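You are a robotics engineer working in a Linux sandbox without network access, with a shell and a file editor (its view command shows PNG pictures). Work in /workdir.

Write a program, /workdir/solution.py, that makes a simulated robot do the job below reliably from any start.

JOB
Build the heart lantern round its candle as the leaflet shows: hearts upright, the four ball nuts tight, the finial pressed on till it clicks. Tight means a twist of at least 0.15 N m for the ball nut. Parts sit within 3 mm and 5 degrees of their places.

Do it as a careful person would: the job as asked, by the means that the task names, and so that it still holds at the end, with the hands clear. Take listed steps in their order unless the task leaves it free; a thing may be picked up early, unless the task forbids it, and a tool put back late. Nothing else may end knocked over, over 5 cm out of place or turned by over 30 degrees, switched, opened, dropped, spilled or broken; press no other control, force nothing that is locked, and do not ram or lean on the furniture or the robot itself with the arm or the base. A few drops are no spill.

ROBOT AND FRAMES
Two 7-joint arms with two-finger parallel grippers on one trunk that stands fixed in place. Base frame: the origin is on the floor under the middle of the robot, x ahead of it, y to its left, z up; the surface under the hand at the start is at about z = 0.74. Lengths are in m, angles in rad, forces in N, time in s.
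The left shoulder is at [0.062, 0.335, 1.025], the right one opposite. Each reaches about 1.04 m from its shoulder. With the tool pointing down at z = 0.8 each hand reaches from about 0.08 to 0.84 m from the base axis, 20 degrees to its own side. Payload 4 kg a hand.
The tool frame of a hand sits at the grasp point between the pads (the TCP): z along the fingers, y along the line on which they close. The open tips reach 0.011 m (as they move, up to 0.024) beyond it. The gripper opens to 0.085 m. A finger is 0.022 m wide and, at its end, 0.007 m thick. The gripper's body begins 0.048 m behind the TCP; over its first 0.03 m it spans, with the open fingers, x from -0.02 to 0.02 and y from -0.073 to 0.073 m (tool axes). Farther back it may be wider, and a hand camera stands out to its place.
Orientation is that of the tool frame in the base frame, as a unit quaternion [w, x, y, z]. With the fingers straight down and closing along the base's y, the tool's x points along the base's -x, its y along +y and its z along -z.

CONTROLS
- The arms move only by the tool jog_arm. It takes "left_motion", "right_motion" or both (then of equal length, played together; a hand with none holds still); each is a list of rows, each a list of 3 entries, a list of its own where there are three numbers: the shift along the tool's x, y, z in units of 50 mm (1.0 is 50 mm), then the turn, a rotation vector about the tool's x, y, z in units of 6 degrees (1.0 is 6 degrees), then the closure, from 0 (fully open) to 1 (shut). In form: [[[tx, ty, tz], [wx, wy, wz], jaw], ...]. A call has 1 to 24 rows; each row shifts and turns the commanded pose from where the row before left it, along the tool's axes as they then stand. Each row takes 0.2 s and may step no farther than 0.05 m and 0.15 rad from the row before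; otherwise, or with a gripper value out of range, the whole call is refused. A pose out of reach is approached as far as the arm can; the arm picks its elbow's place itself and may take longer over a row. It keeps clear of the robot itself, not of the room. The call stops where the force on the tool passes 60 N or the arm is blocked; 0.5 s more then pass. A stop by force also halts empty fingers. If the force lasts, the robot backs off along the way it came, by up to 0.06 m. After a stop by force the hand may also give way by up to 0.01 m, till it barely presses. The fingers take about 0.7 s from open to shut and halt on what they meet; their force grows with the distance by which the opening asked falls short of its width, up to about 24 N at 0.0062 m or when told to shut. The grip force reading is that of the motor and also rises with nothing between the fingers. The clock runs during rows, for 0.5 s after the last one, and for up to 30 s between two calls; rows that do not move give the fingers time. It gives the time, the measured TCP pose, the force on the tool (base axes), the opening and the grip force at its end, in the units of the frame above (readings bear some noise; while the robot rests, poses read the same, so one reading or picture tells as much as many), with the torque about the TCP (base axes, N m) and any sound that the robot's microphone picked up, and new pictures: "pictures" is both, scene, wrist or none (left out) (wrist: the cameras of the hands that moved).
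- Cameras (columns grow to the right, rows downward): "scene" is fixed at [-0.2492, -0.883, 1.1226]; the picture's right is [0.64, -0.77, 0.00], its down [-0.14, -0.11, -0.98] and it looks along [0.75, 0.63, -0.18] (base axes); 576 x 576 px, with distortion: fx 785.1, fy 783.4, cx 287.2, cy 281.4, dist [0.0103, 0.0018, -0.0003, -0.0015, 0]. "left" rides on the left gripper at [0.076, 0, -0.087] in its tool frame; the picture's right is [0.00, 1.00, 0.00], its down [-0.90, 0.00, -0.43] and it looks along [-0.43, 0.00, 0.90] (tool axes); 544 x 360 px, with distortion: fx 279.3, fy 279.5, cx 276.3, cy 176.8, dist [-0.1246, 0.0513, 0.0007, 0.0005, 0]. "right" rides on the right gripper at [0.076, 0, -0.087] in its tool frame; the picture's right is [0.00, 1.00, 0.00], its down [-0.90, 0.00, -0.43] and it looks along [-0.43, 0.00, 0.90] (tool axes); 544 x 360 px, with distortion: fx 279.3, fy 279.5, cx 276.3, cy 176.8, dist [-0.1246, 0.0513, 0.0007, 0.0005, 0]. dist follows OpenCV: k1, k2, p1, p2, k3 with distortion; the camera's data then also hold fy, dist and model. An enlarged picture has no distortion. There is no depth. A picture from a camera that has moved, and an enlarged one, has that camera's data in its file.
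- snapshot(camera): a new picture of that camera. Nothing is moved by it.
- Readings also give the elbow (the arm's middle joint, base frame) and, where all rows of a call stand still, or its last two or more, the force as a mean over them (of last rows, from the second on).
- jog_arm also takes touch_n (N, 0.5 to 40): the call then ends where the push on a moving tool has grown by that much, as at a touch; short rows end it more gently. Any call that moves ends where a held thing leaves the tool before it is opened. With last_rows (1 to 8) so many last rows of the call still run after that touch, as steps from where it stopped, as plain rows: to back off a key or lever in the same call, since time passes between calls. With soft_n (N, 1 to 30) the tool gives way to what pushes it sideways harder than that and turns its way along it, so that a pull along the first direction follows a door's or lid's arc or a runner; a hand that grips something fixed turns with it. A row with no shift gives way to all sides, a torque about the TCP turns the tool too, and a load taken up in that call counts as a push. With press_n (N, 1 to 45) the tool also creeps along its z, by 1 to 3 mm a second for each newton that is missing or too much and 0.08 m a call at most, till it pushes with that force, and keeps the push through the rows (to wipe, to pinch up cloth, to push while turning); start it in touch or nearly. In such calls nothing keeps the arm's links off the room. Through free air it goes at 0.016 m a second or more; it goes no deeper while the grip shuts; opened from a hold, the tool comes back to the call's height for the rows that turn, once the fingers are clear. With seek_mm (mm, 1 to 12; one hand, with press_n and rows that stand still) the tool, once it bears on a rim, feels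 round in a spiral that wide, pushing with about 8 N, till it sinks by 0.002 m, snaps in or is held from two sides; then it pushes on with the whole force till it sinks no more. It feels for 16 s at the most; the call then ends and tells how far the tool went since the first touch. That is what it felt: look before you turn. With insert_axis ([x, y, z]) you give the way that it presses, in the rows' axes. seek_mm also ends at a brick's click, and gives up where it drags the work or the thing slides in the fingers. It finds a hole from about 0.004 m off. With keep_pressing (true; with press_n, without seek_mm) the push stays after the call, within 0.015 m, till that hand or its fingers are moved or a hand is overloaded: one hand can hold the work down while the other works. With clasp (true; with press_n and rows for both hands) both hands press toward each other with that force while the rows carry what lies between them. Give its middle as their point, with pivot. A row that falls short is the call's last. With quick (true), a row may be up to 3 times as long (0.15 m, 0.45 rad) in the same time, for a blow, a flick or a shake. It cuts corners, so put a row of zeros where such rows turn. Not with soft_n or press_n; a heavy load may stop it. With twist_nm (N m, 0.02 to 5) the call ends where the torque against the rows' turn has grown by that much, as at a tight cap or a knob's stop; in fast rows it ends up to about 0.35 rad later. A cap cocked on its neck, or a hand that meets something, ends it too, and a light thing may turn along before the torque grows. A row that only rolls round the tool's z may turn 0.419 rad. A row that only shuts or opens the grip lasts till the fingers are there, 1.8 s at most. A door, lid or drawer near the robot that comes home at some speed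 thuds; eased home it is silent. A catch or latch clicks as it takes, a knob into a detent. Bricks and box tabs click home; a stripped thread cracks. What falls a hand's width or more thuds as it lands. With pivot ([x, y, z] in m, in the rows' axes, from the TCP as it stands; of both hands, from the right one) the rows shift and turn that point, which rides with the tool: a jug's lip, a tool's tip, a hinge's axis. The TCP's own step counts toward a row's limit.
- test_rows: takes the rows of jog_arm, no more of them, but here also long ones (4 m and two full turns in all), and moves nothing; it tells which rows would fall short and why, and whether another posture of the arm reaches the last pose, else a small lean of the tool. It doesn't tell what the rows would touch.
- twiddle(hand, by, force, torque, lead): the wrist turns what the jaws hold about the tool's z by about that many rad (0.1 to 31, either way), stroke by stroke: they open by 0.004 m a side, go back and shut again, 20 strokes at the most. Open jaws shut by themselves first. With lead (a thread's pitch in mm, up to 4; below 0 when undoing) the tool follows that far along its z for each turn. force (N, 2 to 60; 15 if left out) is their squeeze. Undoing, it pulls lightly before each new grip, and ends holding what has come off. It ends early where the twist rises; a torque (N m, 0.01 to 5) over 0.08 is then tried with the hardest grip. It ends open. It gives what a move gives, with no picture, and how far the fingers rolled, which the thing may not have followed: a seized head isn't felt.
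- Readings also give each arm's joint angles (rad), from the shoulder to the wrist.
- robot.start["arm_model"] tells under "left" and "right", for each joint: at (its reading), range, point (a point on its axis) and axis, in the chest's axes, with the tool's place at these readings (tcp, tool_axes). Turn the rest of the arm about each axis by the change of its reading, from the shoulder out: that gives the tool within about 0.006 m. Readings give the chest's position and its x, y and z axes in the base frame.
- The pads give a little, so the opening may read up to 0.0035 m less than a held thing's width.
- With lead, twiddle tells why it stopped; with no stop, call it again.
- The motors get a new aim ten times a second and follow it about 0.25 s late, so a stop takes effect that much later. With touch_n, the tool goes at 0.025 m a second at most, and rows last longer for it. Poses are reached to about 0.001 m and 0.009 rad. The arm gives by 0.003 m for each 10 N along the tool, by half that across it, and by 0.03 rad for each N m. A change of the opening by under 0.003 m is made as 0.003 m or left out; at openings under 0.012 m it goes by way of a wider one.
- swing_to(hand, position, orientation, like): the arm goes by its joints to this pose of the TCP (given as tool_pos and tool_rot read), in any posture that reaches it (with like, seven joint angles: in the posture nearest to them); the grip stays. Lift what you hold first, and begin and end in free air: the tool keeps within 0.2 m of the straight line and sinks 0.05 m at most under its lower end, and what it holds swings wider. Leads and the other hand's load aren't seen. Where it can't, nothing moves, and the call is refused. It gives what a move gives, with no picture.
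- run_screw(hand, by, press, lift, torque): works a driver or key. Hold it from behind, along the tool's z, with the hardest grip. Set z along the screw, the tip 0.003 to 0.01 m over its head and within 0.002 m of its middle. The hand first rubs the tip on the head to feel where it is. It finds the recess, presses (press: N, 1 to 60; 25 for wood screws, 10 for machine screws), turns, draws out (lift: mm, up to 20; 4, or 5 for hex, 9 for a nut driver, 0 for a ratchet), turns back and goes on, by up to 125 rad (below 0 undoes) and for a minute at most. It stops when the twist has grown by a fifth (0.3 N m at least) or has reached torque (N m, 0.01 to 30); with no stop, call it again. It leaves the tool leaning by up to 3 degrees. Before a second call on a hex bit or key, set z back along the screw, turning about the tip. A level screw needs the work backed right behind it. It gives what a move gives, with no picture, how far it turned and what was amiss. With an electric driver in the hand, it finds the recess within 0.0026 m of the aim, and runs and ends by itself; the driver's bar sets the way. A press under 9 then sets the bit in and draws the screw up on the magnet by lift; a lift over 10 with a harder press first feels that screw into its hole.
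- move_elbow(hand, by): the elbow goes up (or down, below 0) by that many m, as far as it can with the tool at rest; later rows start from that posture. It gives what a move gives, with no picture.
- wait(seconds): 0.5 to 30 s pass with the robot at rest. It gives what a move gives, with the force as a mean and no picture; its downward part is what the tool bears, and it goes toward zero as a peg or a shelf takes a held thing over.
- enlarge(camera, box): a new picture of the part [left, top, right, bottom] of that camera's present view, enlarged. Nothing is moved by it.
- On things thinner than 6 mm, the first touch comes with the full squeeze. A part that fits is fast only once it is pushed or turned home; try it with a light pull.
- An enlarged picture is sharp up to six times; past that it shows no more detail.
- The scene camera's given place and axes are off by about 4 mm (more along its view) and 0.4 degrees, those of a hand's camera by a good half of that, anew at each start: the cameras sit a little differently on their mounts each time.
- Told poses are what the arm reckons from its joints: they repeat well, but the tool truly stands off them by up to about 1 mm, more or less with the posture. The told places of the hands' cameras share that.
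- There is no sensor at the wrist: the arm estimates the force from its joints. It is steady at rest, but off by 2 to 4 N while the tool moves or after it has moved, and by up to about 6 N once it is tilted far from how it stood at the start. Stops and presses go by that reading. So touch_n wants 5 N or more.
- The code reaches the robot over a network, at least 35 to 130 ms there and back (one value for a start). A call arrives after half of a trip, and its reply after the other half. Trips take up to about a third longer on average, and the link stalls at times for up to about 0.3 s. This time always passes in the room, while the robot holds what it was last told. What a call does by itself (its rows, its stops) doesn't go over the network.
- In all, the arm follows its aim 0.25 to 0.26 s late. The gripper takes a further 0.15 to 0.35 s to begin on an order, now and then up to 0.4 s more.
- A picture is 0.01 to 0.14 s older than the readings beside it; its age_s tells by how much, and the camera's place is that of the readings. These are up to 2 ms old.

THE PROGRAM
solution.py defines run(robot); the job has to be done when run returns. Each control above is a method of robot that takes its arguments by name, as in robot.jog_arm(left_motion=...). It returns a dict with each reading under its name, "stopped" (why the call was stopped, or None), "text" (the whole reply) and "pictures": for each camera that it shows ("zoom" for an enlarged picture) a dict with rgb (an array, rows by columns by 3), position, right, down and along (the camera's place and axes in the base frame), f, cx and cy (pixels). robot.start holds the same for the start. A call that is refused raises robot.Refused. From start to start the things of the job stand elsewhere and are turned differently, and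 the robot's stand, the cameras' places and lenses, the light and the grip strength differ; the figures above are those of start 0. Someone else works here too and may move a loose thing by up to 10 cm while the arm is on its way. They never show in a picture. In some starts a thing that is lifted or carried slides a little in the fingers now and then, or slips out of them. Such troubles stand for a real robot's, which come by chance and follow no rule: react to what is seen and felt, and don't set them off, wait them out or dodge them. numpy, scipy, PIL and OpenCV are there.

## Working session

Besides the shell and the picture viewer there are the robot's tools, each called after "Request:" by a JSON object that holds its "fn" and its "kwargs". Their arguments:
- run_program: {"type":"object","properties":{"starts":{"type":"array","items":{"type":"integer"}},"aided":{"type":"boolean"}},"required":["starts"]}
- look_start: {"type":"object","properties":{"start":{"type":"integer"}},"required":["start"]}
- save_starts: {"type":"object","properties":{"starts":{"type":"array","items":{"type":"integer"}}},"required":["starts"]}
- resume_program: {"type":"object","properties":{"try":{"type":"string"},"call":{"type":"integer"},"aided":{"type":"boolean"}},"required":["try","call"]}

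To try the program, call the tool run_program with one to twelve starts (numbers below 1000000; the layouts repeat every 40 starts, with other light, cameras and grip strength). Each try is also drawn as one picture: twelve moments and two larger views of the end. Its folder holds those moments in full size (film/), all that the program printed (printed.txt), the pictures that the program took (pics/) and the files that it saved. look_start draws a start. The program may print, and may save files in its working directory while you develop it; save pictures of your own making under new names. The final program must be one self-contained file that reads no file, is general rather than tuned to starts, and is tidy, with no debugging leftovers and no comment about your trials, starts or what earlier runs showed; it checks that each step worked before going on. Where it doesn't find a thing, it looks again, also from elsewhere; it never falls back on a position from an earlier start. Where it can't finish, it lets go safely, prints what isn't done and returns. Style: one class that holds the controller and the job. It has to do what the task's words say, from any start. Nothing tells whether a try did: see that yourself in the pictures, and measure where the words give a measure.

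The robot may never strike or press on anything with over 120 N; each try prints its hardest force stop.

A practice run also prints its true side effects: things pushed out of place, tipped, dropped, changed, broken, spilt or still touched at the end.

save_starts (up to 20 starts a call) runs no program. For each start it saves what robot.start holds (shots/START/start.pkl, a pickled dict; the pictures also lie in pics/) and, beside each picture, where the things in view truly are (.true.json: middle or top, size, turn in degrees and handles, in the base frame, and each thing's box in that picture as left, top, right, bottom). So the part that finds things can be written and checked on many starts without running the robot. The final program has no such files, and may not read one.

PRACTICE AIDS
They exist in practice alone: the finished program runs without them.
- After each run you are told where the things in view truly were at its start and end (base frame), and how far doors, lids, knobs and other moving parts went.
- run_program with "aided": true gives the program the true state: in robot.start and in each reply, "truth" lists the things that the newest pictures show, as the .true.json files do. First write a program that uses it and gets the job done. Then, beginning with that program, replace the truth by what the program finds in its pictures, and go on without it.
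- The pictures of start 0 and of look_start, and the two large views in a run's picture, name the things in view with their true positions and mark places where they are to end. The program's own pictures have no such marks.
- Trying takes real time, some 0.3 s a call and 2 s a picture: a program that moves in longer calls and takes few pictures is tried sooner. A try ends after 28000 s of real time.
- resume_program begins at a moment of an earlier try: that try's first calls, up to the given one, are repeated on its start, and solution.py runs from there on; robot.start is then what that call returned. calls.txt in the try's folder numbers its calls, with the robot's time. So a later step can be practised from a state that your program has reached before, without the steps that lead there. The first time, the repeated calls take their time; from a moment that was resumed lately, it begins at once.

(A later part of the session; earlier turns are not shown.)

```bash
cd /workdir && cat src/80_top.py src/90_run.py dev.py x_c.py
```

```text
    # ------------------------------------------------------------ the nuts

    def round_views(self, nut):
        """Three tool poses round a nut from which the left hand sees it; none if there is no room for them."""
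        place = nut.pose[:3, 3] + 0.07 * UP
        way = place - self.shoulder["left"]
        poses = [downward(place, np.arctan2(way[1], way[0]) + np.pi + swing) for swing in (-2.1, 0, 2.1)]
        if all(self.reaches("left", pose) for pose in poses) and self.clearance(poses, self.body(0.04), [nut]) > 0.02:
            return poses
        return []

    def find_hole(self, views, middle):
        """The direction in which a nut's hole faces, or None if none of the pictures shows it."""
        ways, sums, counts = ball(1000, 1500), 0, 0
        rings = np.array([[(disc(radius, 9, count=8)) @ align(UP, way).T for radius in (1.6, 5.2)] for way in ways])
        for view in views:
            sight = view.eye[:3, 3] - middle
            facing = ways @ sight > 0.3 * np.linalg.norm(sight)
            pixels = self.project(view, middle + rings)
            red = map_coordinates(self.layers(view, "any")[0], pixels.T[::-1], order=1, mode="nearest").T
            sums += facing * (1 - red[:, 0].mean(1) / np.maximum(np.quantile(red[:, 1], 0.2, axis=1), 1))
            counts += facing
        darkness = sums / np.maximum(counts, 1) + 0.03 * counts
        return ways[darkness.argmax()] if darkness.max() > 0.42 else None

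    def examine(self, nut):
        """Looks at a nut from three sides and notes how it lies; gives the height of its middle."""
        if not self.round_views(nut):
            self.put_aside(nut)
        self.use("left")
        self.jaw["left"], views = 1 - 0.04 / OPENING, []
        for pose in self.round_views(nut):
            self.travel("left", pose)
            if not views:
                self.spot("left", nut, 0.02)
            views.append(self.look_at("left", apply(nut.pose, ball(16, 30))))
        pose, share = self.fit(views, OUTLINES["nut"], frame(nut.pose[:3, 3]), (3, 3, 3, 0, 0, 0), reach=0.005,
                               covers=self.obstacles([nut]))
        if share < 0.65:
            nut.lost = True
            raise Trouble("a nut isn't where it was")
        middle, ground = pose[:3, 3], self.surface(pose[:3, 3])
        hole = self.find_hole(views, middle)
        lie = STANCES["nut"] if hole is None else frame(yaw=np.arctan2(hole[1], hole[0])) @ tipped(np.arccos(-hole[2]))
        nut.pose = frame([*middle[:2], ground]) @ lie
        return middle[2] - ground

    def tumble(self, nut):
        """Rolls a nut in the fingers by up to 85 degrees toward standing on its flat."""
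        tilt = tilt_of(nut.pose)
        step = min(tilt - 95 * DEG if tilt > 105 * DEG else tilt, 85 * DEG)
        hold = frame(rotation=turn([0, tilt, 0])) @ downward([0, 0, 0], np.pi, -step / 2)
        holds = [hold @ frame([0, 0, 0.0037 - tip_reach(0.024)])]
        goals = [self.free_place(nut) @ frame(yaw=yaw) @ tipped(tilt - step) for yaw in ALL_ROUND]
        self.stage(nut, tipped(tilt), goals, holds)
        self.set_down("left", self.take("left", nut, goals, holds))

    def stand_up(self, nut):
        """Brings a nut to stand on its flat, where the left hand can take it from straight above."""
        for attempt in range(6):
            height = self.examine(nut)
            if attempt == 0 and tilt_of(nut.pose) < DEG and height > 0.0106:
                nut.pose = frame([*nut.pose[:2, 3], self.surface(nut.pose[:3, 3])]) @ tipped(80 * DEG)
            if tilt_of(nut.pose) < DEG:
                return
            self.tumble(nut)
        raise Trouble("a nut couldn't be stood on its flat")

    def twist(self, hand, by, torque):
        """Turns the nut between the fingers; gives how far, and whether the twist rose to the torque."""
        reply = self.call("twiddle", hand=hand, by=by, force=15, torque=torque, lead=1.0)
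        self.aim[hand], self.jaw[hand] = self.tool(hand), 1 - self.width(hand) / OPENING
        return reply.get("fingers rolled", 0), "rose to the torque" in (reply["stopped"] or "")

    def find_stud(self, hand, seat):
        """Where the nut's middle has to go, from a close picture of its stud."""
        pose = raised(self.one("base").pose @ seat, -0.009)
        view = self.look_at(hand, apply(pose, OUTLINES["stud"][0][0][0]))
        pose, share = self.fit([view], OUTLINES["stud"], pose, (2, 2, 0, 0, 0, 0), reach=0.003)
        if share < 0.45:
            raise Trouble("a stud isn't where it should be")
        return apply(pose, 0.009 * UP)

    def fit_nut(self, corner):
        """Sets a nut on a stud and runs it down to the roof."""
        base, hand = self.one("base"), "left"
        nut = min((nut for nut in self.all("nut") if not nut.built), key=lambda nut: apart(nut.pose, base.pose))
        self.stand_up(nut)
        seat = frame([*np.array(CORNERS[corner]) * MM, 0.165])
        goals = [base.pose @ seat @ frame(yaw=yaw) for yaw in ALL_ROUND]
        self.take(hand, nut, goals, [inverse(frame(rotation=nut.pose[:3, :3])) @ pinch(0.009, 0.024, yaw, 0)
                                     for yaw in ALL_ROUND])
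        goal = min(goals, key=lambda goal: abs(self.posture(hand, goal @ inverse(nut.grip))[6] + 1.2))
        self.carry(hand, raised(goal, 0.033))
        self.spot(hand, self.landmark())
        goal[:3, 3] = self.find_stud(hand, seat)
        for _ in range(4):
            home = self.line_up(hand, goal, 0.02)
            self.move(hand, raised(home, 0.011), step=0.005)
            self.feel(hand, raised(home, -0.003), 5)
            if apart(self.inspect(hand), goal) < 0.001 and 0.003 < (self.tool(hand) - home)[2, 3] < 0.008:
                break
            self.move(hand, raised(home, 0.02), step=0.005)
        else:
            raise Trouble("a nut couldn't be set on its stud")
        turned, down = 0, False
        for _ in range(8):
            rolled, rose = self.twist(hand, min(48 - turned, 31), 0.06)
            turned += rolled
            down = rose and turned > 25
            if down or turned > 47:
                break
        self.release(hand)
        if not down:
            nut.pose, nut.lost = goal, True
            raise Trouble("a nut didn't run down its stud")
        self.build_in(nut, seat)

    def tighten(self, corner):
        """Tightens a nut while the other hand holds the lantern by the opposite one."""
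        nut, opposite = self.seated("nut", corner), self.seated("nut", corner - 2)
        hand = "left" if nut.pose[1, 3] > opposite.pose[1, 3] else "right"
        helper, outward = OTHER[hand], np.pi / 2 if hand == "left" else -np.pi / 2
        self.use(helper)
        self.grasp(helper, opposite, [opposite.pose], [pinch(0.009, 0.024, outward + swing, 25 * DEG)
                                                       for swing in (0, -0.3, 0.3)])
        self.grasp(hand, nut, [nut.pose], [pinch(0.009, 0.024, yaw, 0) for yaw in ALL_ROUND])
        tight = any(self.twist(hand, 1.5, torque)[1] for torque in (0.22, 0.22, 0.19, 0.17))
        self.release(hand)
        self.release(helper)
        if not tight:
            raise Trouble("a nut didn't come tight")

    # ------------------------------------------------------------ the finial

    def meeting(self, thing, holds):
        """A pose for a thing, low over the table, at which both hands have reach and room for their holds."""
        across = holds[1][:3, 2] - holds[0][:3, 2]
        level, options = align(across, [0, 1, 0]), []
        for y, z, roll, pitch in product(span(0.24, 0.06), (0.84, 0.88, 0.93, 1.0, 1.06), (-0.17, 0, 0.17), ALL_ROUND):
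            pose = frame(rotation=turn([roll, 0, 0]) @ turn([0, pitch, 0]) @ level)
            pose[:3, 3] = [max(self.front + 0.13, 0.52), y, z] - apply(pose, holds[1][:3, 3])
            tools = [pose @ hold for hold in holds]
            if max(tool[2, 2] for tool in tools) < 0.1 and all(map(self.reaches, HANDS, tools)):
                options.append((2 * z + 0.2 * abs(roll) + sum(tool[2, 2] for tool in tools) / 4
                                + sum(map(self.strain, HANDS, tools)), pose))
        for _, pose in sorted(options, key=lambda option: option[0]):
            if (self.clearance([pose], skin(thing.kind), [thing]) > 0.02
                    and not any(self.cramp(thing, pose, hold) for hold in holds)):
                return pose
        raise Stuck(f"there is no room to hand over the {thing.kind}")

    def hand_over(self, finial):
        """The left hand takes the finial by its lobes and offers its faces to the right hand."""
        giver = frame(rotation=STANCES["finial"][:3, :3].T) @ pinch(0.007, 0.035, -np.pi / 2, 0)
        taker = downward([0, 0, 0.006], np.pi)
        place = self.meeting(finial, (giver, taker))
        self.stage(finial, STANCES["finial"], [place], [giver])
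        self.take("left", finial, [place], [giver])
        self.carry("left", place)
        pose = self.inspect("left") @ frame([0, 0.001, 0]) @ taker
        self.jaw["right"] = 1 - 0.028 / OPENING
        self.travel("right", pose @ frame(-0.04 * UP))
        if self.feel("right", pose) > 0.003 or abs(self.set_jaw("right", 0) - 0.013) > 0.003:
            self.release("right", 0.028)
            raise Trouble("the finial couldn't be handed over")
        grip = inverse(self.tool("right")) @ self.tool("left") @ finial.grip
        self.release("left")
        finial.grip, self.held["right"] = frame(grip[:3, 3] * [1, 0, 1], taker[:3, :3].T), finial

    def fit_finial(self):
        """Sets the finial in the roof, its heart along the red panels, and presses till it clicks."""
        base, finial, hand = self.one("base"), self.one("finial"), "right"
        if self.held[hand] is not finial:
            self.hand_over(finial)
        self.use(hand)
        seat = min((frame([0, 0, 0.211], yaw=yaw) for yaw in QUARTERS[1::2]),
                   key=lambda seat: self.strain(hand, base.pose @ seat @ inverse(finial.grip)))
        self.insert(hand, seat, 0.01, 6)
        clicked = any(self.follow(hand, [self.aim[hand]], rest=9, press_n=force).get("heard")
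                      for force in (18, 26, 32, 38, 45, 45))
        self.move(hand, raised(self.aim[hand], 0.002))
        self.release(hand, 0.03)
        if not clicked:
            raise Trouble("the finial didn't click")

    # ------------------------------------------------------------ the whole job

    def steps(self):
        """The leaflet's steps in their order: name, method and arguments."""
        return [("finding the parts", self.survey), ("the base", self.place_base), ("the cup", self.fit_cup),
                ("the candle", self.fit_candle),
                *((f"post {k + 1}", self.fit_post, k) for k in range(4)),
                *((f"red panel {k + 1}", self.fit_panel, "red", 2 * k + 1) for k in range(2)),
                *((f"pink panel {k + 1}", self.fit_panel, "pink", 2 * k) for k in range(2)),
                ("the roof", self.fit_roof),
                *((f"nut {k + 1}", self.fit_nut, k) for k in range(4)),
                *((f"tightening nut {k + 1}", self.tighten, k) for k in range(4)),
                ("the finial", self.fit_finial)]

    def regroup(self):
        """After trouble: lets go of what is built in, puts small things back and finds what was lost."""
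        for hand, thing in self.held.items():
            if thing and (thing.built or thing.kind == "base"):
                self.release(hand)
            elif thing and thing.kind in ("cup", "candle", "nut") or thing and (hand, thing.kind) == ("left", "finial"):
                self.set_down(hand, thing.pose)
        for thing in self.things:
            if thing.lost:
                self.recover(thing)

    def attempt(self, step, arguments):
        """Does a step, afresh after each trouble; gives the last trouble if it can't be done."""
        for count in range(6):
            try:
                if count:
                    self.regroup()
                return step(*arguments)
            except Stuck as error:
                return error
            except (Trouble, self.robot.Refused) as error:
                trouble = error
        return trouble

    def withdraw(self):
        """Puts down what the hands still hold and takes them clear."""
        for hand, thing in self.held.items():
            if thing and not thing.built:
                self.set_down(hand, thing.pose)
            elif thing:
                self.release(hand)
        for hand in HANDS:
            self.park(hand)

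    def build(self):
        steps = self.steps()
        while steps:
            _, step, *arguments = steps[0]
            if trouble := self.attempt(step, arguments):
                print(f"Stopped because {trouble}. Not done: {', '.join(name for name, *_ in steps)}.")
                break
            steps.pop(0)
        else:
            print("The lantern is built.")
        self.attempt(self.withdraw, ())


def run(robot):
    LanternBuilder(robot).build()
import pickle, time, os, sys, traceback
np.set_printoptions(suppress=True, linewidth=200)
def brief(T): return f"({T[0,3]*1e3:.1f},{T[1,3]*1e3:.1f},{T[2,3]*1e3:.1f}) y{np.degrees(yaw_of(T)):.1f} t{np.degrees(min(tilt_of(T),np.pi-tilt_of(T))):.1f}"
class Dev(LanternBuilder):
    ncall=0; nfit=0; npic=0; verbose=True; draw=True; maxtr=8; maxt=2500
    def __init__(s,robot,resume=None):
        s.t0=time.time(); Dev.me=s
        if resume:
            s.__dict__.update(pickle.load(open('/workdir/runs/%s/ckpt_%s.pkl'%tuple(resume.split('/')),'rb'))); s.robot=robot
            robot.start['pictures']=s.pics0; s.t0=time.time(); s.npic=0; s.__dict__.setdefault('bias',{h:np.zeros(3) for h in HANDS})
            s.wall=s.fixtures[1][0][1,3]; s.__dict__.setdefault('seen',dict(s.aim)); s.ntr=0
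            for t in s.things:
                if not hasattr(t,'on'): t.on=s.one('base') if t.built else None
                if not hasattr(t,'lost'): t.lost=False; t.built|=t.kind=='base' and hasattr(s,'site')
        else:
            LanternBuilder.__init__(s,robot); s.pics0=robot.start['pictures']
            s.tag='%d'%(abs(hash(tuple(robot.start['right_tool_pos'])))%1000)
    def save(s,name,quiet=False):
        d={k:v for k,v in s.__dict__.items() if k!='robot'}
        pickle.dump(d,open(f'ckpt_{name}.pkl','wb')); line=f'== CKPT {name} call {s.ncall} t {s.reading["t"]} real {time.time()-s.t0:.0f}'
        s.log(line,not quiet)
    def log(s,line,loud=True):
        open('log.txt','a').write(line+'\n')
        if loud: print(line)
    def call(s,control,**a):
        try: r=LanternBuilder.call(s,control,**a)
        except s.robot.Refused as e: s.log(f'  REFUSED {control} {str(e)[:200]}'); raise
        s.ncall+=1
        if control in('snapshot','enlarge'): s.npic+=1; return r
        h=a.get('hand') or ('left' if 'left_motion' in a else 'right')
        ex={k:v for k,v in r.items() if k not in('text','pictures','t','stopped','truth') and not k.startswith(('left_','right_','chest','stopped')) and 'joints allow' not in k}
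        opt={k:(round(v,3) if isinstance(v,float) else v) for k,v in a.items() if not k.endswith('motion') and k not in('hand','insert_axis','pivot')}
        ex={k:v for k,v in ex.items() if not(control=='move_elbow' and 'out of reach' in k)}
        loud=s.verbose is True or ex or (r['stopped'] and 'as much as was asked' not in r['stopped']) or (s.verbose and 'touch_n' in a and s.held[h])
        if control=='twiddle' and not s.verbose: loud=False
        s.log(' '.join(map(str,[f"  #{s.ncall} t{r['t']:.0f} {h[0]} {'' if control=='jog_arm' else control}",brief(s.tool(h)),'F',r[h+'_contact_force'],'Mz',r[h+'_wrist_torque'][2],'w%.1f'%(r[h+'_grip_width']*1e3),'q%.1f,%.1f'%tuple(r[h+'_joint angles'][2::4]),opt or '',(r['stopped'] or '').replace('stopped in row','STOP').replace('the force on the tool changed by as much as was asked','touch').split('; the commanded')[0].replace(' (left hand)','').replace(' (right hand)','')[:200],ex or ''])),loud)
        return r
    def view_of(s,hand,picture):
        v=LanternBuilder.view_of(s,hand,picture); v.n=s.ncall; v.npic=s.npic; return v
    def fit(s,views,outlines,pose,play,pivot=None,reach=0.004,covers=(),**k):
        out=LanternBuilder.fit(s,views,outlines,pose,play,pivot,reach,covers,**k); s.nfit+=1
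        bare=[{k:x for k,x in vars(v).items() if k not in('rgb','layers')} for v in views]
        with open('fits.pkl','ab') as f: pickle.dump(dict(n=s.nfit,views=bare,outlines=outlines,pose=pose,play=play,pivot=pivot,reach=reach,covers=covers,out=out),f)
        who=sys._getframe(1).f_code.co_name.replace('<genexpr>','sight')
        d=inverse(frame(pose[:3,3]))@out[0]
        s.log(f'  fit{s.nfit} {who} #{s.ncall} {brief(out[0])} d {np.round(d[:3,3]*1e3,1)} q{out[1]:.2f}',s.verbose or out[1]<0.5)
        if s.draw:
            ims=[]
            for v in views[-2:]:
                im=cv2.resize(v.rgb[:,:,::-1].astype(np.uint8),None,fx=1.5,fy=1.5,interpolation=cv2.INTER_CUBIC)
                rows=s.edges(v,outlines,out[0],0.001,covers)
                for P,r in zip(s.project(v,apply(out[0],rows[:,:3])),rows):
                    ok=r[8]>5 and abs((P-r[5:7])@r[3:5])*r[7]<max(.0005,.8*r[7])
                    cv2.circle(im,tuple(np.int32(((P+.5)*1.5-.5)*16)),12,(0,255,0) if ok else (255,0,255),-1,cv2.LINE_AA,4)
                ims.append(im[:536])
            cv2.imwrite(f'fit{s.nfit:03d}_{who}.jpg',np.hstack(ims),[1,88])
        return out
    def recover(s,thing):
        a=thing.pose; n=s.ncall; LanternBuilder.recover(s,thing); s.log(f'  RECOVERED {thing.kind} #{n}-{s.ncall} {brief(a)} -> {brief(thing.pose)}')
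    def locate(s,views,kind,*a):
        out=LanternBuilder.locate(s,views,kind,*a); s.log(f'  locate {kind} {out[0]:.2f} {brief(out[1])}',s.verbose and len(views)>1); return out
    def regroup(s):
        s.ntr=getattr(s,'ntr',0)+1
        if s.ntr>s.maxtr or s.reading['t']>s.maxt: raise Stuck('dev cap')
        s.call('snapshot',camera='scene'); s.npic+=0; s.save(f'trouble{s.ntr}',quiet=True); LanternBuilder.regroup(s)
    goal=None
    def enter_grooves(s,hand,goal):
        s.goal=goal; s.log(f'  GROOVES {brief(goal)} vs base {np.round((inverse(s.one("base").pose@s.held[hand].seat)@goal)[:2,3]*1e3,2)} {np.degrees(yaw_of(inverse(s.one("base").pose@s.held[hand].seat)@goal)):.2f}',False)
        try: out=LanternBuilder.enter_grooves(s,hand,goal)
        finally: s.goal=None
        if out is None: s.log(f'  CAUGHT #{s.ncall}'); s.scene(goal[:3,3]+.1*UP,.12)
        return out
    def look(s,hand):
        v=LanternBuilder.look(s,hand)
        if s.goal is not None:
            d=inverse(s.goal)@v.tool@s.held[hand].grip; s.log(f'  MISS {np.round(d[:3,3]*1e3,2)} rot {np.round(np.degrees(turn_of(d)),2)}',False)
        return v
    def sight(s,hand):
        g=s.held[hand].grip; out=LanternBuilder.sight(s,hand); d=gap(g,out[0])
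        s.log(f'  SIGHT #{s.ncall} {s.held[hand].kind} {np.round((out[0]-g)[:3,3]*1e3,1)} {np.degrees(d[1]):.1f}deg q{out[1]:.2f}',d[0]>.005)
        return out
    def examine(s,nut):
        h=LanternBuilder.examine(s,nut); s.log(f'  EXAMINE #{s.ncall} {brief(nut.pose)} tilt {np.degrees(tilt_of(nut.pose)):.0f} h {h*1e3:.1f}',tilt_of(nut.pose)>.1); return h
    def scene(s,point,half):
        v=LanternBuilder.view_of(s,'left',s.pics0['scene']); u=s.project(v,np.array(point),v.told); r=half*v.focus[0]/apply(inverse(v.told),point)[2]
        return s.call('enlarge',camera='scene',box=[int(np.clip(x,0,576)) for x in(u[0]-r,u[1]-r,u[0]+r,u[1]+r)])
    def truth(s,name,r=None): return [t for t in (r or s.reading).get('truth',[]) if t['name'].endswith(name)]
def _init(e,*a):
    Exception.__init__(e,*a); s=Dev.me; s.log(f'  TROUBLE #{s.ncall} {a[0]} | '+'>'.join([f.name for f in traceback.extract_stack()][:-1][-5:]))
Trouble.__init__=_init
def stretch(s,first,last):
    names=[x[0] for x in s.steps()]
    for name,step,*a in s.steps()[names.index(first):names.index(last)+1]:
        if s.attempt(step,a):
            print('GAVE UP in',name); s.call('snapshot',camera='scene'); s.look('left'); s.look('right'); s.save('trouble'); return False
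        s.save(name.replace(' ','_'),quiet=True)
    return True
def run(robot):
    s=Dev(robot); s.verbose=False
    if stretch(s,'finding the parts','the finial'): s.attempt(s.withdraw,()); print('DONE')
    s.save('end')
```

```bash
cd /workdir && grep -n -E "EXAMINE|TROUBLE|CKPT (the_roof|nut)" runs/032_start87/log.txt | cut -c1-150 | head -70; echo; grep -n -E "EXAMINE|TROUBLE|CKPT (the_roof|nut)" runs/032_start90/log.txt | cut -c1-150 | head -50
```

```text
361:== CKPT the_roof call 288 t 441.2 real 1099
374:  EXAMINE #301 (449.0,305.5,751.3) y78.0 t67.5 tilt 112 h 11.5
402:  EXAMINE #328 (645.2,356.6,766.3) y101.5 t14.4 tilt 166 h 11.6
444:  EXAMINE #368 (650.1,363.8,766.3) y88.6 t61.1 tilt 119 h 11.0
471:  EXAMINE #394 (654.1,360.4,766.3) y-174.0 t62.4 tilt 118 h 11.0
497:  EXAMINE #419 (654.2,359.9,766.3) y178.4 t64.2 tilt 116 h 11.2
523:  EXAMINE #444 (651.2,355.5,766.3) y154.7 t48.5 tilt 131 h 11.7
539:  TROUBLE #458 a nut couldn't be stood on its flat | run>stretch>attempt>fit_nut>stand_up
552:  EXAMINE #471 (492.8,376.7,764.0) y0.0 t0.0 tilt 0 h 9.5
581:== CKPT nut_1 call 493 t 961.7 real 2683
586:  TROUBLE #496 the nut isn't where it was | fit_nut>stand_up>examine>examine>spot
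611:  EXAMINE #523 (636.6,355.3,766.3) y18.3 t31.5 tilt 149 h 11.5
651:  EXAMINE #561 (656.4,363.9,766.3) y133.5 t62.7 tilt 117 h 11.9
680:  EXAMINE #589 (653.3,368.4,766.3) y-164.5 t68.1 tilt 112 h 11.6
707:  EXAMINE #615 (655.2,361.0,766.3) y-169.2 t65.3 tilt 115 h 11.6
733:  EXAMINE #640 (643.9,365.8,766.3) y-106.8 t33.5 tilt 147 h 11.8
760:  EXAMINE #666 (655.2,357.1,766.3) y-136.8 t65.7 tilt 114 h 11.6
775:  TROUBLE #679 a nut couldn't be stood on its flat | run>stretch>attempt>fit_nut>stand_up
788:  EXAMINE #692 (650.0,358.8,766.3) y-176.5 t26.8 tilt 153 h 11.5
830:  EXAMINE #732 (645.6,346.1,766.3) y-16.0 t12.0 tilt 168 h 11.6
874:  EXAMINE #774 (658.1,378.6,766.3) y48.9 t15.3 tilt 165 h 11.4
916:  EXAMINE #814 (648.5,362.7,766.3) y88.6 t61.1 tilt 119 h 11.4
943:  EXAMINE #840 (645.3,353.8,766.3) y126.3 t20.9 tilt 159 h 11.7
972:  EXAMINE #868 (654.7,353.0,766.3) y-117.4 t42.9 tilt 137 h 11.4
987:  TROUBLE #881 a nut couldn't be stood on its flat | run>stretch>attempt>fit_nut>stand_up
1001:  EXAMINE #895 (649.5,364.1,766.3) y155.8 t31.4 tilt 149 h 11.9
1041:  EXAMINE #933 (639.6,366.0,766.3) y37.2 t47.8 tilt 132 h 11.7
1082:  EXAMINE #972 (646.0,371.5,766.3) y-131.6 t29.7 tilt 150 h 11.8
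1109:  EXAMINE #998 (656.0,365.4,766.3) y133.5 t62.7 tilt 117 h 11.9
1136:  EXAMINE #1024 (656.6,363.5,766.3) y-167.4 t72.6 tilt 107 h 11.7
1162:  EXAMINE #1049 (651.9,365.8,766.3) y-153.9 t61.7 tilt 118 h 11.3
1177:  TROUBLE #1062 a nut couldn't be stood on its flat | run>stretch>attempt>fit_nut>stand_up
1190:  EXAMINE #1075 (654.8,360.0,766.3) y178.4 t64.2 tilt 116 h 11.1
1216:  EXAMINE #1100 (654.2,360.3,766.3) y178.4 t64.2 tilt 116 h 11.1
1242:  EXAMINE #1125 (647.8,352.8,766.3) y135.7 t32.5 tilt 147 h 11.7
1270:  EXAMINE #1152 (651.8,366.4,766.3) y135.7 t32.5 tilt 147 h 11.7
1298:  EXAMINE #1179 (649.7,360.3,766.3) y104.0 t57.4 tilt 123 h 11.2
1325:  EXAMINE #1205 (659.6,359.1,766.3) y179.0 t82.8 tilt 97 h 11.9
1359:  TROUBLE #1236 a nut couldn't be stood on its flat | run>stretch>attempt>fit_nut>stand_up
1375:  EXAMINE #1252 (656.9,360.5,764.0) y0.0 t0.0 tilt 0 h 9.7
1403:== CKPT nut_2 call 1273 t 2404.7 real 6422
1414:  EXAMINE #1284 (577.2,437.3,764.0) y0.0 t0.0 tilt 0 h 9.7
1442:== CKPT nut_3 call 1305 t 2644.1 real 7458
1453:  EXAMINE #1316 (559.4,509.9,749.0) y0.0 t0.0 tilt 0 h 9.7
1481:== CKPT nut_4 call 1337 t 2881.1 real 8764

72:  TROUBLE #76 the nut isn't where it was | put_aside>shift>take>grasp>spot
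415:== CKPT the_roof call 337 t 528.4 real 1296
442:  EXAMINE #363 (658.7,290.4,764.0) y0.0 t0.0 tilt 0 h 10.6
470:== CKPT nut_1 call 384 t 795.1 real 2271
481:  EXAMINE #395 (528.2,330.0,764.0) y0.0 t0.0 tilt 0 h 10.2
509:== CKPT nut_2 call 416 t 1038.2 real 3266
520:  EXAMINE #427 (505.7,427.8,751.3) y88.6 t61.1 tilt 119 h 12.0
563:  EXAMINE #468 (642.6,339.8,766.3) y178.4 t64.2 tilt 116 h 12.0
589:  EXAMINE #493 (633.3,335.3,766.3) y113.9 t17.9 tilt 162 h 12.3
633:  EXAMINE #535 (636.7,340.9,766.3) y88.6 t61.1 tilt 119 h 11.8
661:  EXAMINE #562 (637.4,336.3,766.3) y152.9 t38.7 tilt 141 h 12.2
688:  EXAMINE #588 (646.0,328.4,766.3) y-178.7 t59.4 tilt 121 h 12.0
703:  TROUBLE #601 a nut couldn't be stood on its flat | run>stretch>attempt>fit_nut>stand_up
716:  EXAMINE #614 (634.4,332.0,766.3) y120.4 t38.1 tilt 142 h 12.2
744:  EXAMINE #641 (643.9,327.2,766.3) y178.4 t64.2 tilt 116 h 12.0
770:  EXAMINE #666 (644.3,339.4,766.3) y-178.7 t59.4 tilt 121 h 12.1
796:  EXAMINE #691 (634.4,334.9,766.3) y123.3 t30.6 tilt 149 h 12.0
825:  EXAMINE #719 (650.5,326.0,766.3) y-178.7 t59.4 tilt 121 h 12.0
851:  EXAMINE #744 (642.3,340.7,766.3) y-164.5 t68.1 tilt 112 h 11.7
866:  TROUBLE #757 a nut couldn't be stood on its flat | run>stretch>attempt>fit_nut>stand_up
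879:  EXAMINE #770 (644.2,339.8,766.3) y-178.7 t59.4 tilt 121 h 11.6
905:  EXAMINE #795 (642.2,340.2,766.3) y-174.0 t62.4 tilt 118 h 11.7
931:  EXAMINE #820 (643.1,339.5,766.3) y178.4 t64.2 tilt 116 h 11.5
957:  EXAMINE #845 (640.2,336.3,766.3) y154.7 t48.5 tilt 131 h 12.2
984:  EXAMINE #871 (634.6,329.0,766.3) y123.3 t30.6 tilt 149 h 12.5
988:  TROUBLE #874 the left hand was stopped on its way | tumble>take>grasp>settle>travel
1001:  EXAMINE #887 (634.5,329.0,766.3) y123.3 t30.6 tilt 149 h 12.1
1004:  TROUBLE #889 the left hand was stopped on its way | tumble>take>grasp>settle>travel
1017:  EXAMINE #902 (634.4,329.0,766.3) y123.3 t30.6 tilt 149 h 12.4
1021:  TROUBLE #905 the left hand was stopped on its way | tumble>take>grasp>settle>travel
1033:  EXAMINE #917 (634.6,329.0,766.3) y123.3 t30.6 tilt 149 h 12.4
1037:  TROUBLE #920 the left hand was stopped on its way | tumble>take>grasp>settle>travel
```

```bash
cd /workdir; ls runs/032_start87 | head -30; ls runs/032_start87/pics | tail -5
```

```text
calls.txt
ckpt_end.pkl
ckpt_finding_the_parts.pkl
ckpt_nut_1.pkl
ckpt_nut_2.pkl
ckpt_nut_3.pkl
ckpt_nut_4.pkl
ckpt_pink_panel_1.pkl
ckpt_pink_panel_2.pkl
ckpt_post_1.pkl
ckpt_post_2.pkl
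ckpt_post_3.pkl
ckpt_post_4.pkl
ckpt_red_panel_1.pkl
ckpt_red_panel_2.pkl
ckpt_the_base.pkl
ckpt_the_candle.pkl
ckpt_the_cup.pkl
ckpt_the_finial.pkl
ckpt_the_roof.pkl
ckpt_tightening_nut_1.pkl
ckpt_tightening_nut_2.pkl
ckpt_tightening_nut_3.pkl
ckpt_tightening_nut_4.pkl
ckpt_trouble1.pkl
ckpt_trouble2.pkl
ckpt_trouble3.pkl
ckpt_trouble4.pkl
ckpt_trouble5.pkl
ckpt_trouble6.pkl
991_zoom.png
995_zoom.json
995_zoom.png
998_zoom.json
998_zoom.png
```

```bash
cd /workdir && sed -n 520,590p runs/032_start90/log.txt | cut -c1-190; echo ...; sed -n 984,990p runs/032_start90/log.txt | cut -c1-330
```

```text
  EXAMINE #427 (505.7,427.8,751.3) y88.6 t61.1 tilt 119 h 12.0
  #428 t1058 l  (506.5,428.3,830.1) y132.4 t0.1 F [-0.7, 0.9, -1.1] Mz -0.23 w41.0 q0.5,-1.7   
  #429 t1060 l move_elbow (506.4,428.7,830.0) y132.4 t0.1 F [-1.2, 1.0, -1.5] Mz -0.2 w41.0 q0.3,-1.8 {'by': 0.2}  
  #430 t1065 l  (506.5,429.1,830.4) y-45.0 t0.3 F [-1.4, -1.0, -1.6] Mz -0.25 w41.0 q-0.5,0.6   
  #431 t1067 l  (506.1,428.7,830.3) y-75.0 t0.2 F [-1.5, 0.3, 0.9] Mz -0.26 w41.0 q-0.7,1.0   
  #432 t1068 l move_elbow (506.1,428.8,830.1) y-74.9 t0.2 F [-0.1, 0.4, 0.0] Mz -0.22 w41.0 q-0.2,1.4 {'by': 0.2}  
  locate nut 0.91 (505.7,428.4,751.3) y88.6 t61.1
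  fit98 spot #433 (505.6,428.5,751.3) y88.6 t61.1 d [-0.1  0.1  0. ] q0.99
  #434 t1070 l  (505.8,429.5,794.5) y-75.0 t0.1 F [-0.8, 0.3, -0.2] Mz -0.26 w41.0 q-0.2,1.4   
  #435 t1071 l  (506.5,428.9,770.4) y-75.0 t0.1 F [-1.8, 0.3, -0.2] Mz -0.14 w41.0 q-0.2,1.3 {'touch_n': 8.0}  
  #436 t1073 l  (506.4,428.9,770.4) y-75.0 t0.1 F [-1.9, 0.4, 0.0] Mz -0.12 w23.0 q-0.2,1.3   
  #437 t1074 l  (506.9,429.8,782.8) y-75.0 t0.2 F [-0.9, -0.4, -0.8] Mz -0.25 w23.0 q-0.2,1.4   
  #438 t1076 l  (505.8,429.9,926.0) y-74.9 t0.1 F [-1.2, -0.7, -0.8] Mz -0.26 w23.0 q-0.3,1.4   
  #439 t1079 l  (647.8,342.0,925.4) y1.5 t0.1 F [-1.2, -0.7, -0.4] Mz -0.28 w23.0 q0.1,0.0   
  #440 t1081 l  (647.9,342.2,805.3) y1.4 t0.1 F [-1.6, 0.2, 0.5] Mz -0.21 w23.0 q0.1,0.0   
  #441 t1083 l  (648.3,342.2,785.5) y1.4 t0.1 F [-0.5, -1.1, 1.8] Mz -0.13 w23.0 q0.1,0.0 {'touch_n': 5} STOP 6: touch 
  #442 t1084 l  (648.3,342.2,785.4) y1.4 t0.1 F [-0.2, -1.2, 1.2] Mz -0.13 w41.0 q0.1,0.0   
  #443 t1085 l  (647.3,342.0,835.7) y1.4 t0.1 F [-0.5, -0.6, -0.7] Mz -0.26 w41.0 q0.1,0.0   
  #444 t1086 l  (647.7,342.4,845.0) y1.4 t0.1 F [-1.1, -0.6, -0.1] Mz -0.21 w41.0 q0.1,0.0   
  #445 t1088 l  (631.8,345.9,844.3) y-15.0 t12.1 F [-0.8, 0.2, 0.9] Mz -0.2 w41.0 q-0.1,0.4   
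  locate nut 0.94 (648.6,342.1,766.3) y165.0 t61.1
  fit99 spot #446 (648.3,342.2,766.3) y165.0 t61.1 d [-0.3  0.   0. ] q1.00
  #447 t1089 l  (639.0,344.0,810.0) y-14.9 t11.9 F [-0.5, 0.1, 0.1] Mz -0.23 w41.0 q-0.1,0.4   
  #448 t1091 l  (643.7,343.1,786.1) y-14.9 t11.9 F [0.1, -0.1, 0.4] Mz -0.15 w41.0 q-0.1,0.4 {'touch_n': 8.0}  
  #449 t1092 l  (643.8,343.3,786.3) y-14.9 t11.9 F [0.2, 0.0, 0.7] Mz -0.15 w24.1 q-0.1,0.4   
  #450 t1093 l  (644.3,342.7,798.6) y-14.9 t11.9 F [-0.8, 0.4, -0.3] Mz -0.31 w24.1 q-0.1,0.4   
  #451 t1094 l  (644.3,343.4,846.5) y-14.9 t11.9 F [-1.1, 0.0, 0.8] Mz -0.16 w24.1 q-0.1,0.3   
  #452 t1096 l  (650.5,339.4,847.0) y-0.2 t12.0 F [-2.1, 0.0, 0.6] Mz -0.07 w24.1 q0.1,0.0   
  #453 t1098 l  (650.8,339.7,806.8) y-0.2 t11.9 F [-2.5, -0.6, 0.2] Mz -0.16 w24.1 q0.1,0.0   
  #454 t1100 l  (650.5,339.8,787.6) y-0.2 t11.9 F [-1.6, -1.3, 1.0] Mz -0.21 w24.1 q0.1,0.0 {'touch_n': 5} STOP 6: touch 
  #455 t1101 l  (650.5,339.8,787.5) y-0.2 t12.0 F [-1.7, -1.4, 0.7] Mz -0.2 w41.0 q0.1,0.0   
  #456 t1102 l  (661.4,340.1,836.4) y-0.2 t11.9 F [-1.1, -0.8, -0.7] Mz -0.03 w41.0 q0.1,0.0   
  #457 t1106 l  (646.6,340.0,836.7) y-120.1 t0.1 F [-1.4, -0.5, 1.2] Mz -0.26 w41.0 q-0.4,1.9   
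  #458 t1108 l move_elbow (646.7,339.9,836.5) y-120.0 t0.2 F [-1.9, -0.2, 1.2] Mz -0.18 w41.0 q-0.3,1.9 {'by': 0.2}  
  #459 t1109 l  (646.7,339.9,836.5) y-120.0 t0.2 F [-1.9, -0.3, 1.2] Mz -0.17 w41.0 q-0.3,1.9   
  locate nut 0.93 (642.8,340.5,766.3) y180.0 t85.0
  fit100 spot #460 (642.7,340.3,766.3) y180.0 t85.0 d [-0.1 -0.2  0. ] q1.00
  #462 t1110 l  (646.7,339.9,836.1) y-120.0 t0.2 F [-1.9, -0.3, 1.3] Mz -0.18 w41.0 q-0.3,1.9   
  #463 t1114 l  (646.9,339.7,835.5) y0.6 t0.3 F [-0.7, -0.2, -0.8] Mz -0.12 w41.0 q0.2,0.1   
  #465 t1115 l  (647.4,340.1,836.2) y0.5 t0.3 F [-0.6, -0.2, -0.9] Mz -0.12 w41.0 q0.2,0.1   
  #466 t1120 l  (647.6,340.0,835.9) y120.8 t0.1 F [-0.6, -0.2, -0.6] Mz -0.32 w41.0 q0.7,-1.7   
  #467 t1121 l move_elbow (647.6,340.1,836.4) y120.8 t0.3 F [-0.3, -0.4, -0.7] Mz -0.26 w41.0 q0.3,-1.9 {'by': 0.2}  
  fit101 examine #468 (642.6,339.8,767.0) y0.0 t0.0 d [-0.  -0.5  0.7] q0.99
  EXAMINE #468 (642.6,339.8,766.3) y178.4 t64.2 tilt 116 h 12.0
  #469 t1123 l  (646.9,340.0,845.4) y120.8 t0.3 F [0.6, -0.1, -0.2] Mz -0.44 w41.0 q0.3,-1.9   
  #470 t1127 l  (628.2,340.7,845.2) y-1.5 t10.3 F [-1.1, -0.2, 0.6] Mz -0.12 w41.0 q-0.2,-0.1   
  locate nut 0.94 (643.2,339.8,766.3) y178.4 t64.2
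  fit102 spot #471 (642.8,339.9,766.3) y178.4 t64.2 d [-0.4  0.   0. ] q1.00
  #472 t1128 l  (634.3,340.5,811.2) y-1.5 t10.3 F [-0.6, -1.0, 0.6] Mz -0.1 w41.0 q-0.2,-0.1   
  #473 t1130 l  (639.0,339.5,786.3) y-1.5 t10.3 F [-1.4, -0.2, 0.0] Mz -0.23 w41.0 q-0.2,-0.1 {'touch_n': 8.0}  
  #474 t1132 l  (638.8,339.3,786.6) y-1.6 t10.6 F [-1.2, -0.6, 0.1] Mz -0.24 w24.1 q-0.2,-0.1   
  #475 t1133 l  (639.1,340.2,798.5) y-1.6 t10.6 F [-1.4, -0.1, -1.2] Mz -0.37 w24.1 q-0.2,-0.1   
  #476 t1134 l  (638.3,339.8,826.6) y-1.6 t10.6 F [0.0, -0.9, -0.3] Mz -0.2 w24.1 q-0.2,-0.1   
  #477 t1135 l  (650.1,339.0,826.1) y0.0 t10.4 F [-1.0, -1.8, -1.3] Mz -0.15 w24.1 q-0.1,-0.0   
  #478 t1136 l  (650.4,339.4,806.1) y0.0 t10.4 F [-0.7, 0.5, -1.4] Mz 0.01 w24.1 q-0.1,-0.0   
  #479 t1138 l  (650.4,339.4,787.7) y0.0 t10.4 F [0.6, 0.4, 0.7] Mz -0.06 w24.1 q-0.1,-0.0 {'touch_n': 5} STOP 6: touch 
  #480 t1140 l  (650.4,339.4,787.7) y0.0 t10.4 F [0.6, 0.4, 0.4] Mz -0.06 w41.0 q-0.1,-0.0   
  #481 t1141 l  (659.7,338.5,836.4) y0.0 t10.3 F [-1.4, -0.6, -0.4] Mz -0.3 w41.8 q-0.1,-0.0   
  #482 t1145 l  (646.7,339.8,836.5) y-119.7 t0.2 F [-0.5, -1.6, 0.4] Mz -0.21 w41.0 q-0.6,1.8   
  #483 t1147 l move_elbow (646.5,339.8,836.7) y-119.7 t0.2 F [-0.1, -1.3, -0.1] Mz -0.19 w41.8 q-0.3,1.9 {'by': 0.2}  
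  #484 t1148 l  (646.4,339.8,836.3) y-119.7 t0.1 F [-0.2, -1.3, -0.1] Mz -0.19 w41.8 q-0.3,1.9   
  locate nut 0.88 (633.2,335.8,766.3) y180.0 t85.0
  fit103 spot #485 (633.4,335.9,766.3) y180.0 t85.0 d [0.2 0.1 0. ] q1.00
  #487 t1149 l  (646.6,340.0,836.4) y-119.7 t0.2 F [-0.2, -1.3, -0.1] Mz -0.19 w41.8 q-0.3,1.9   
  #488 t1153 l  (646.8,340.1,836.2) y0.5 t0.3 F [-2.7, -0.3, 0.2] Mz -0.07 w41.8 q0.2,0.1   
  #490 t1154 l  (647.3,339.8,835.8) y0.3 t0.2 F [-2.8, -0.4, 0.2] Mz -0.07 w41.8 q0.2,0.1   
  #491 t1159 l  (646.8,339.6,836.1) y120.7 t0.4 F [-0.6, -0.4, -0.7] Mz -0.4 w41.8 q0.7,-1.7   
  #492 t1160 l move_elbow (647.4,340.1,836.2) y120.8 t0.2 F [-1.2, 0.7, -1.4] Mz -0.19 w41.0 q0.3,-1.9 {'by': 0.2}  
  fit104 examine #493 (633.3,335.3,767.3) y0.0 t0.0 d [-0.1 -0.6  1. ] q0.98
  EXAMINE #493 (633.3,335.3,766.3) y113.9 t17.9 tilt 162 h 12.3
  #494 t1162 l  (646.4,340.1,844.3) y120.8 t0.2 F [-0.8, 0.2, -1.5] Mz -0.43 w41.8 q0.3,-1.9   
...
  EXAMINE #871 (634.6,329.0,766.3) y123.3 t30.6 tilt 149 h 12.5
  #872 t1790 l  (647.2,339.7,837.9) y120.7 t0.3 F [-2.3, -0.4, 0.0] Mz -0.3 w40.3 q0.3,-1.9   
  #873 t1795 l  (619.6,356.5,837.2) y-29.4 t23.3 F [-1.7, -0.4, 0.9] Mz -0.22 w40.3 q-0.6,0.6   
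  #874 t1798 l  (621.3,341.9,846.9) y-48.2 t25.5 F [-0.6, 0.4, 0.4] Mz -0.35 w40.3 q-0.7,0.9  STOP 4: the arm was blocked (upper arm on something outside) {'the left upper arm leant on something, up to 69 N': '', 'hardest press of base, trunk or arm so far': '68 N', 'stops so far': 1}
  TROUBLE #874 the left hand was stopped on its way | tumble>take>grasp>settle>travel
== CKPT trouble4 call 875 t 1797.5 real 4890
  #876 t1801 l  (634.5,329.1,847.3) y-120.8 t0.1 F [-0.2, 0.1, -0.7] Mz -0.27 w40.3 q-0.7,1.7   {'hardest press of base, trunk or arm so far': '68 N', 'stops so far': 1}
```

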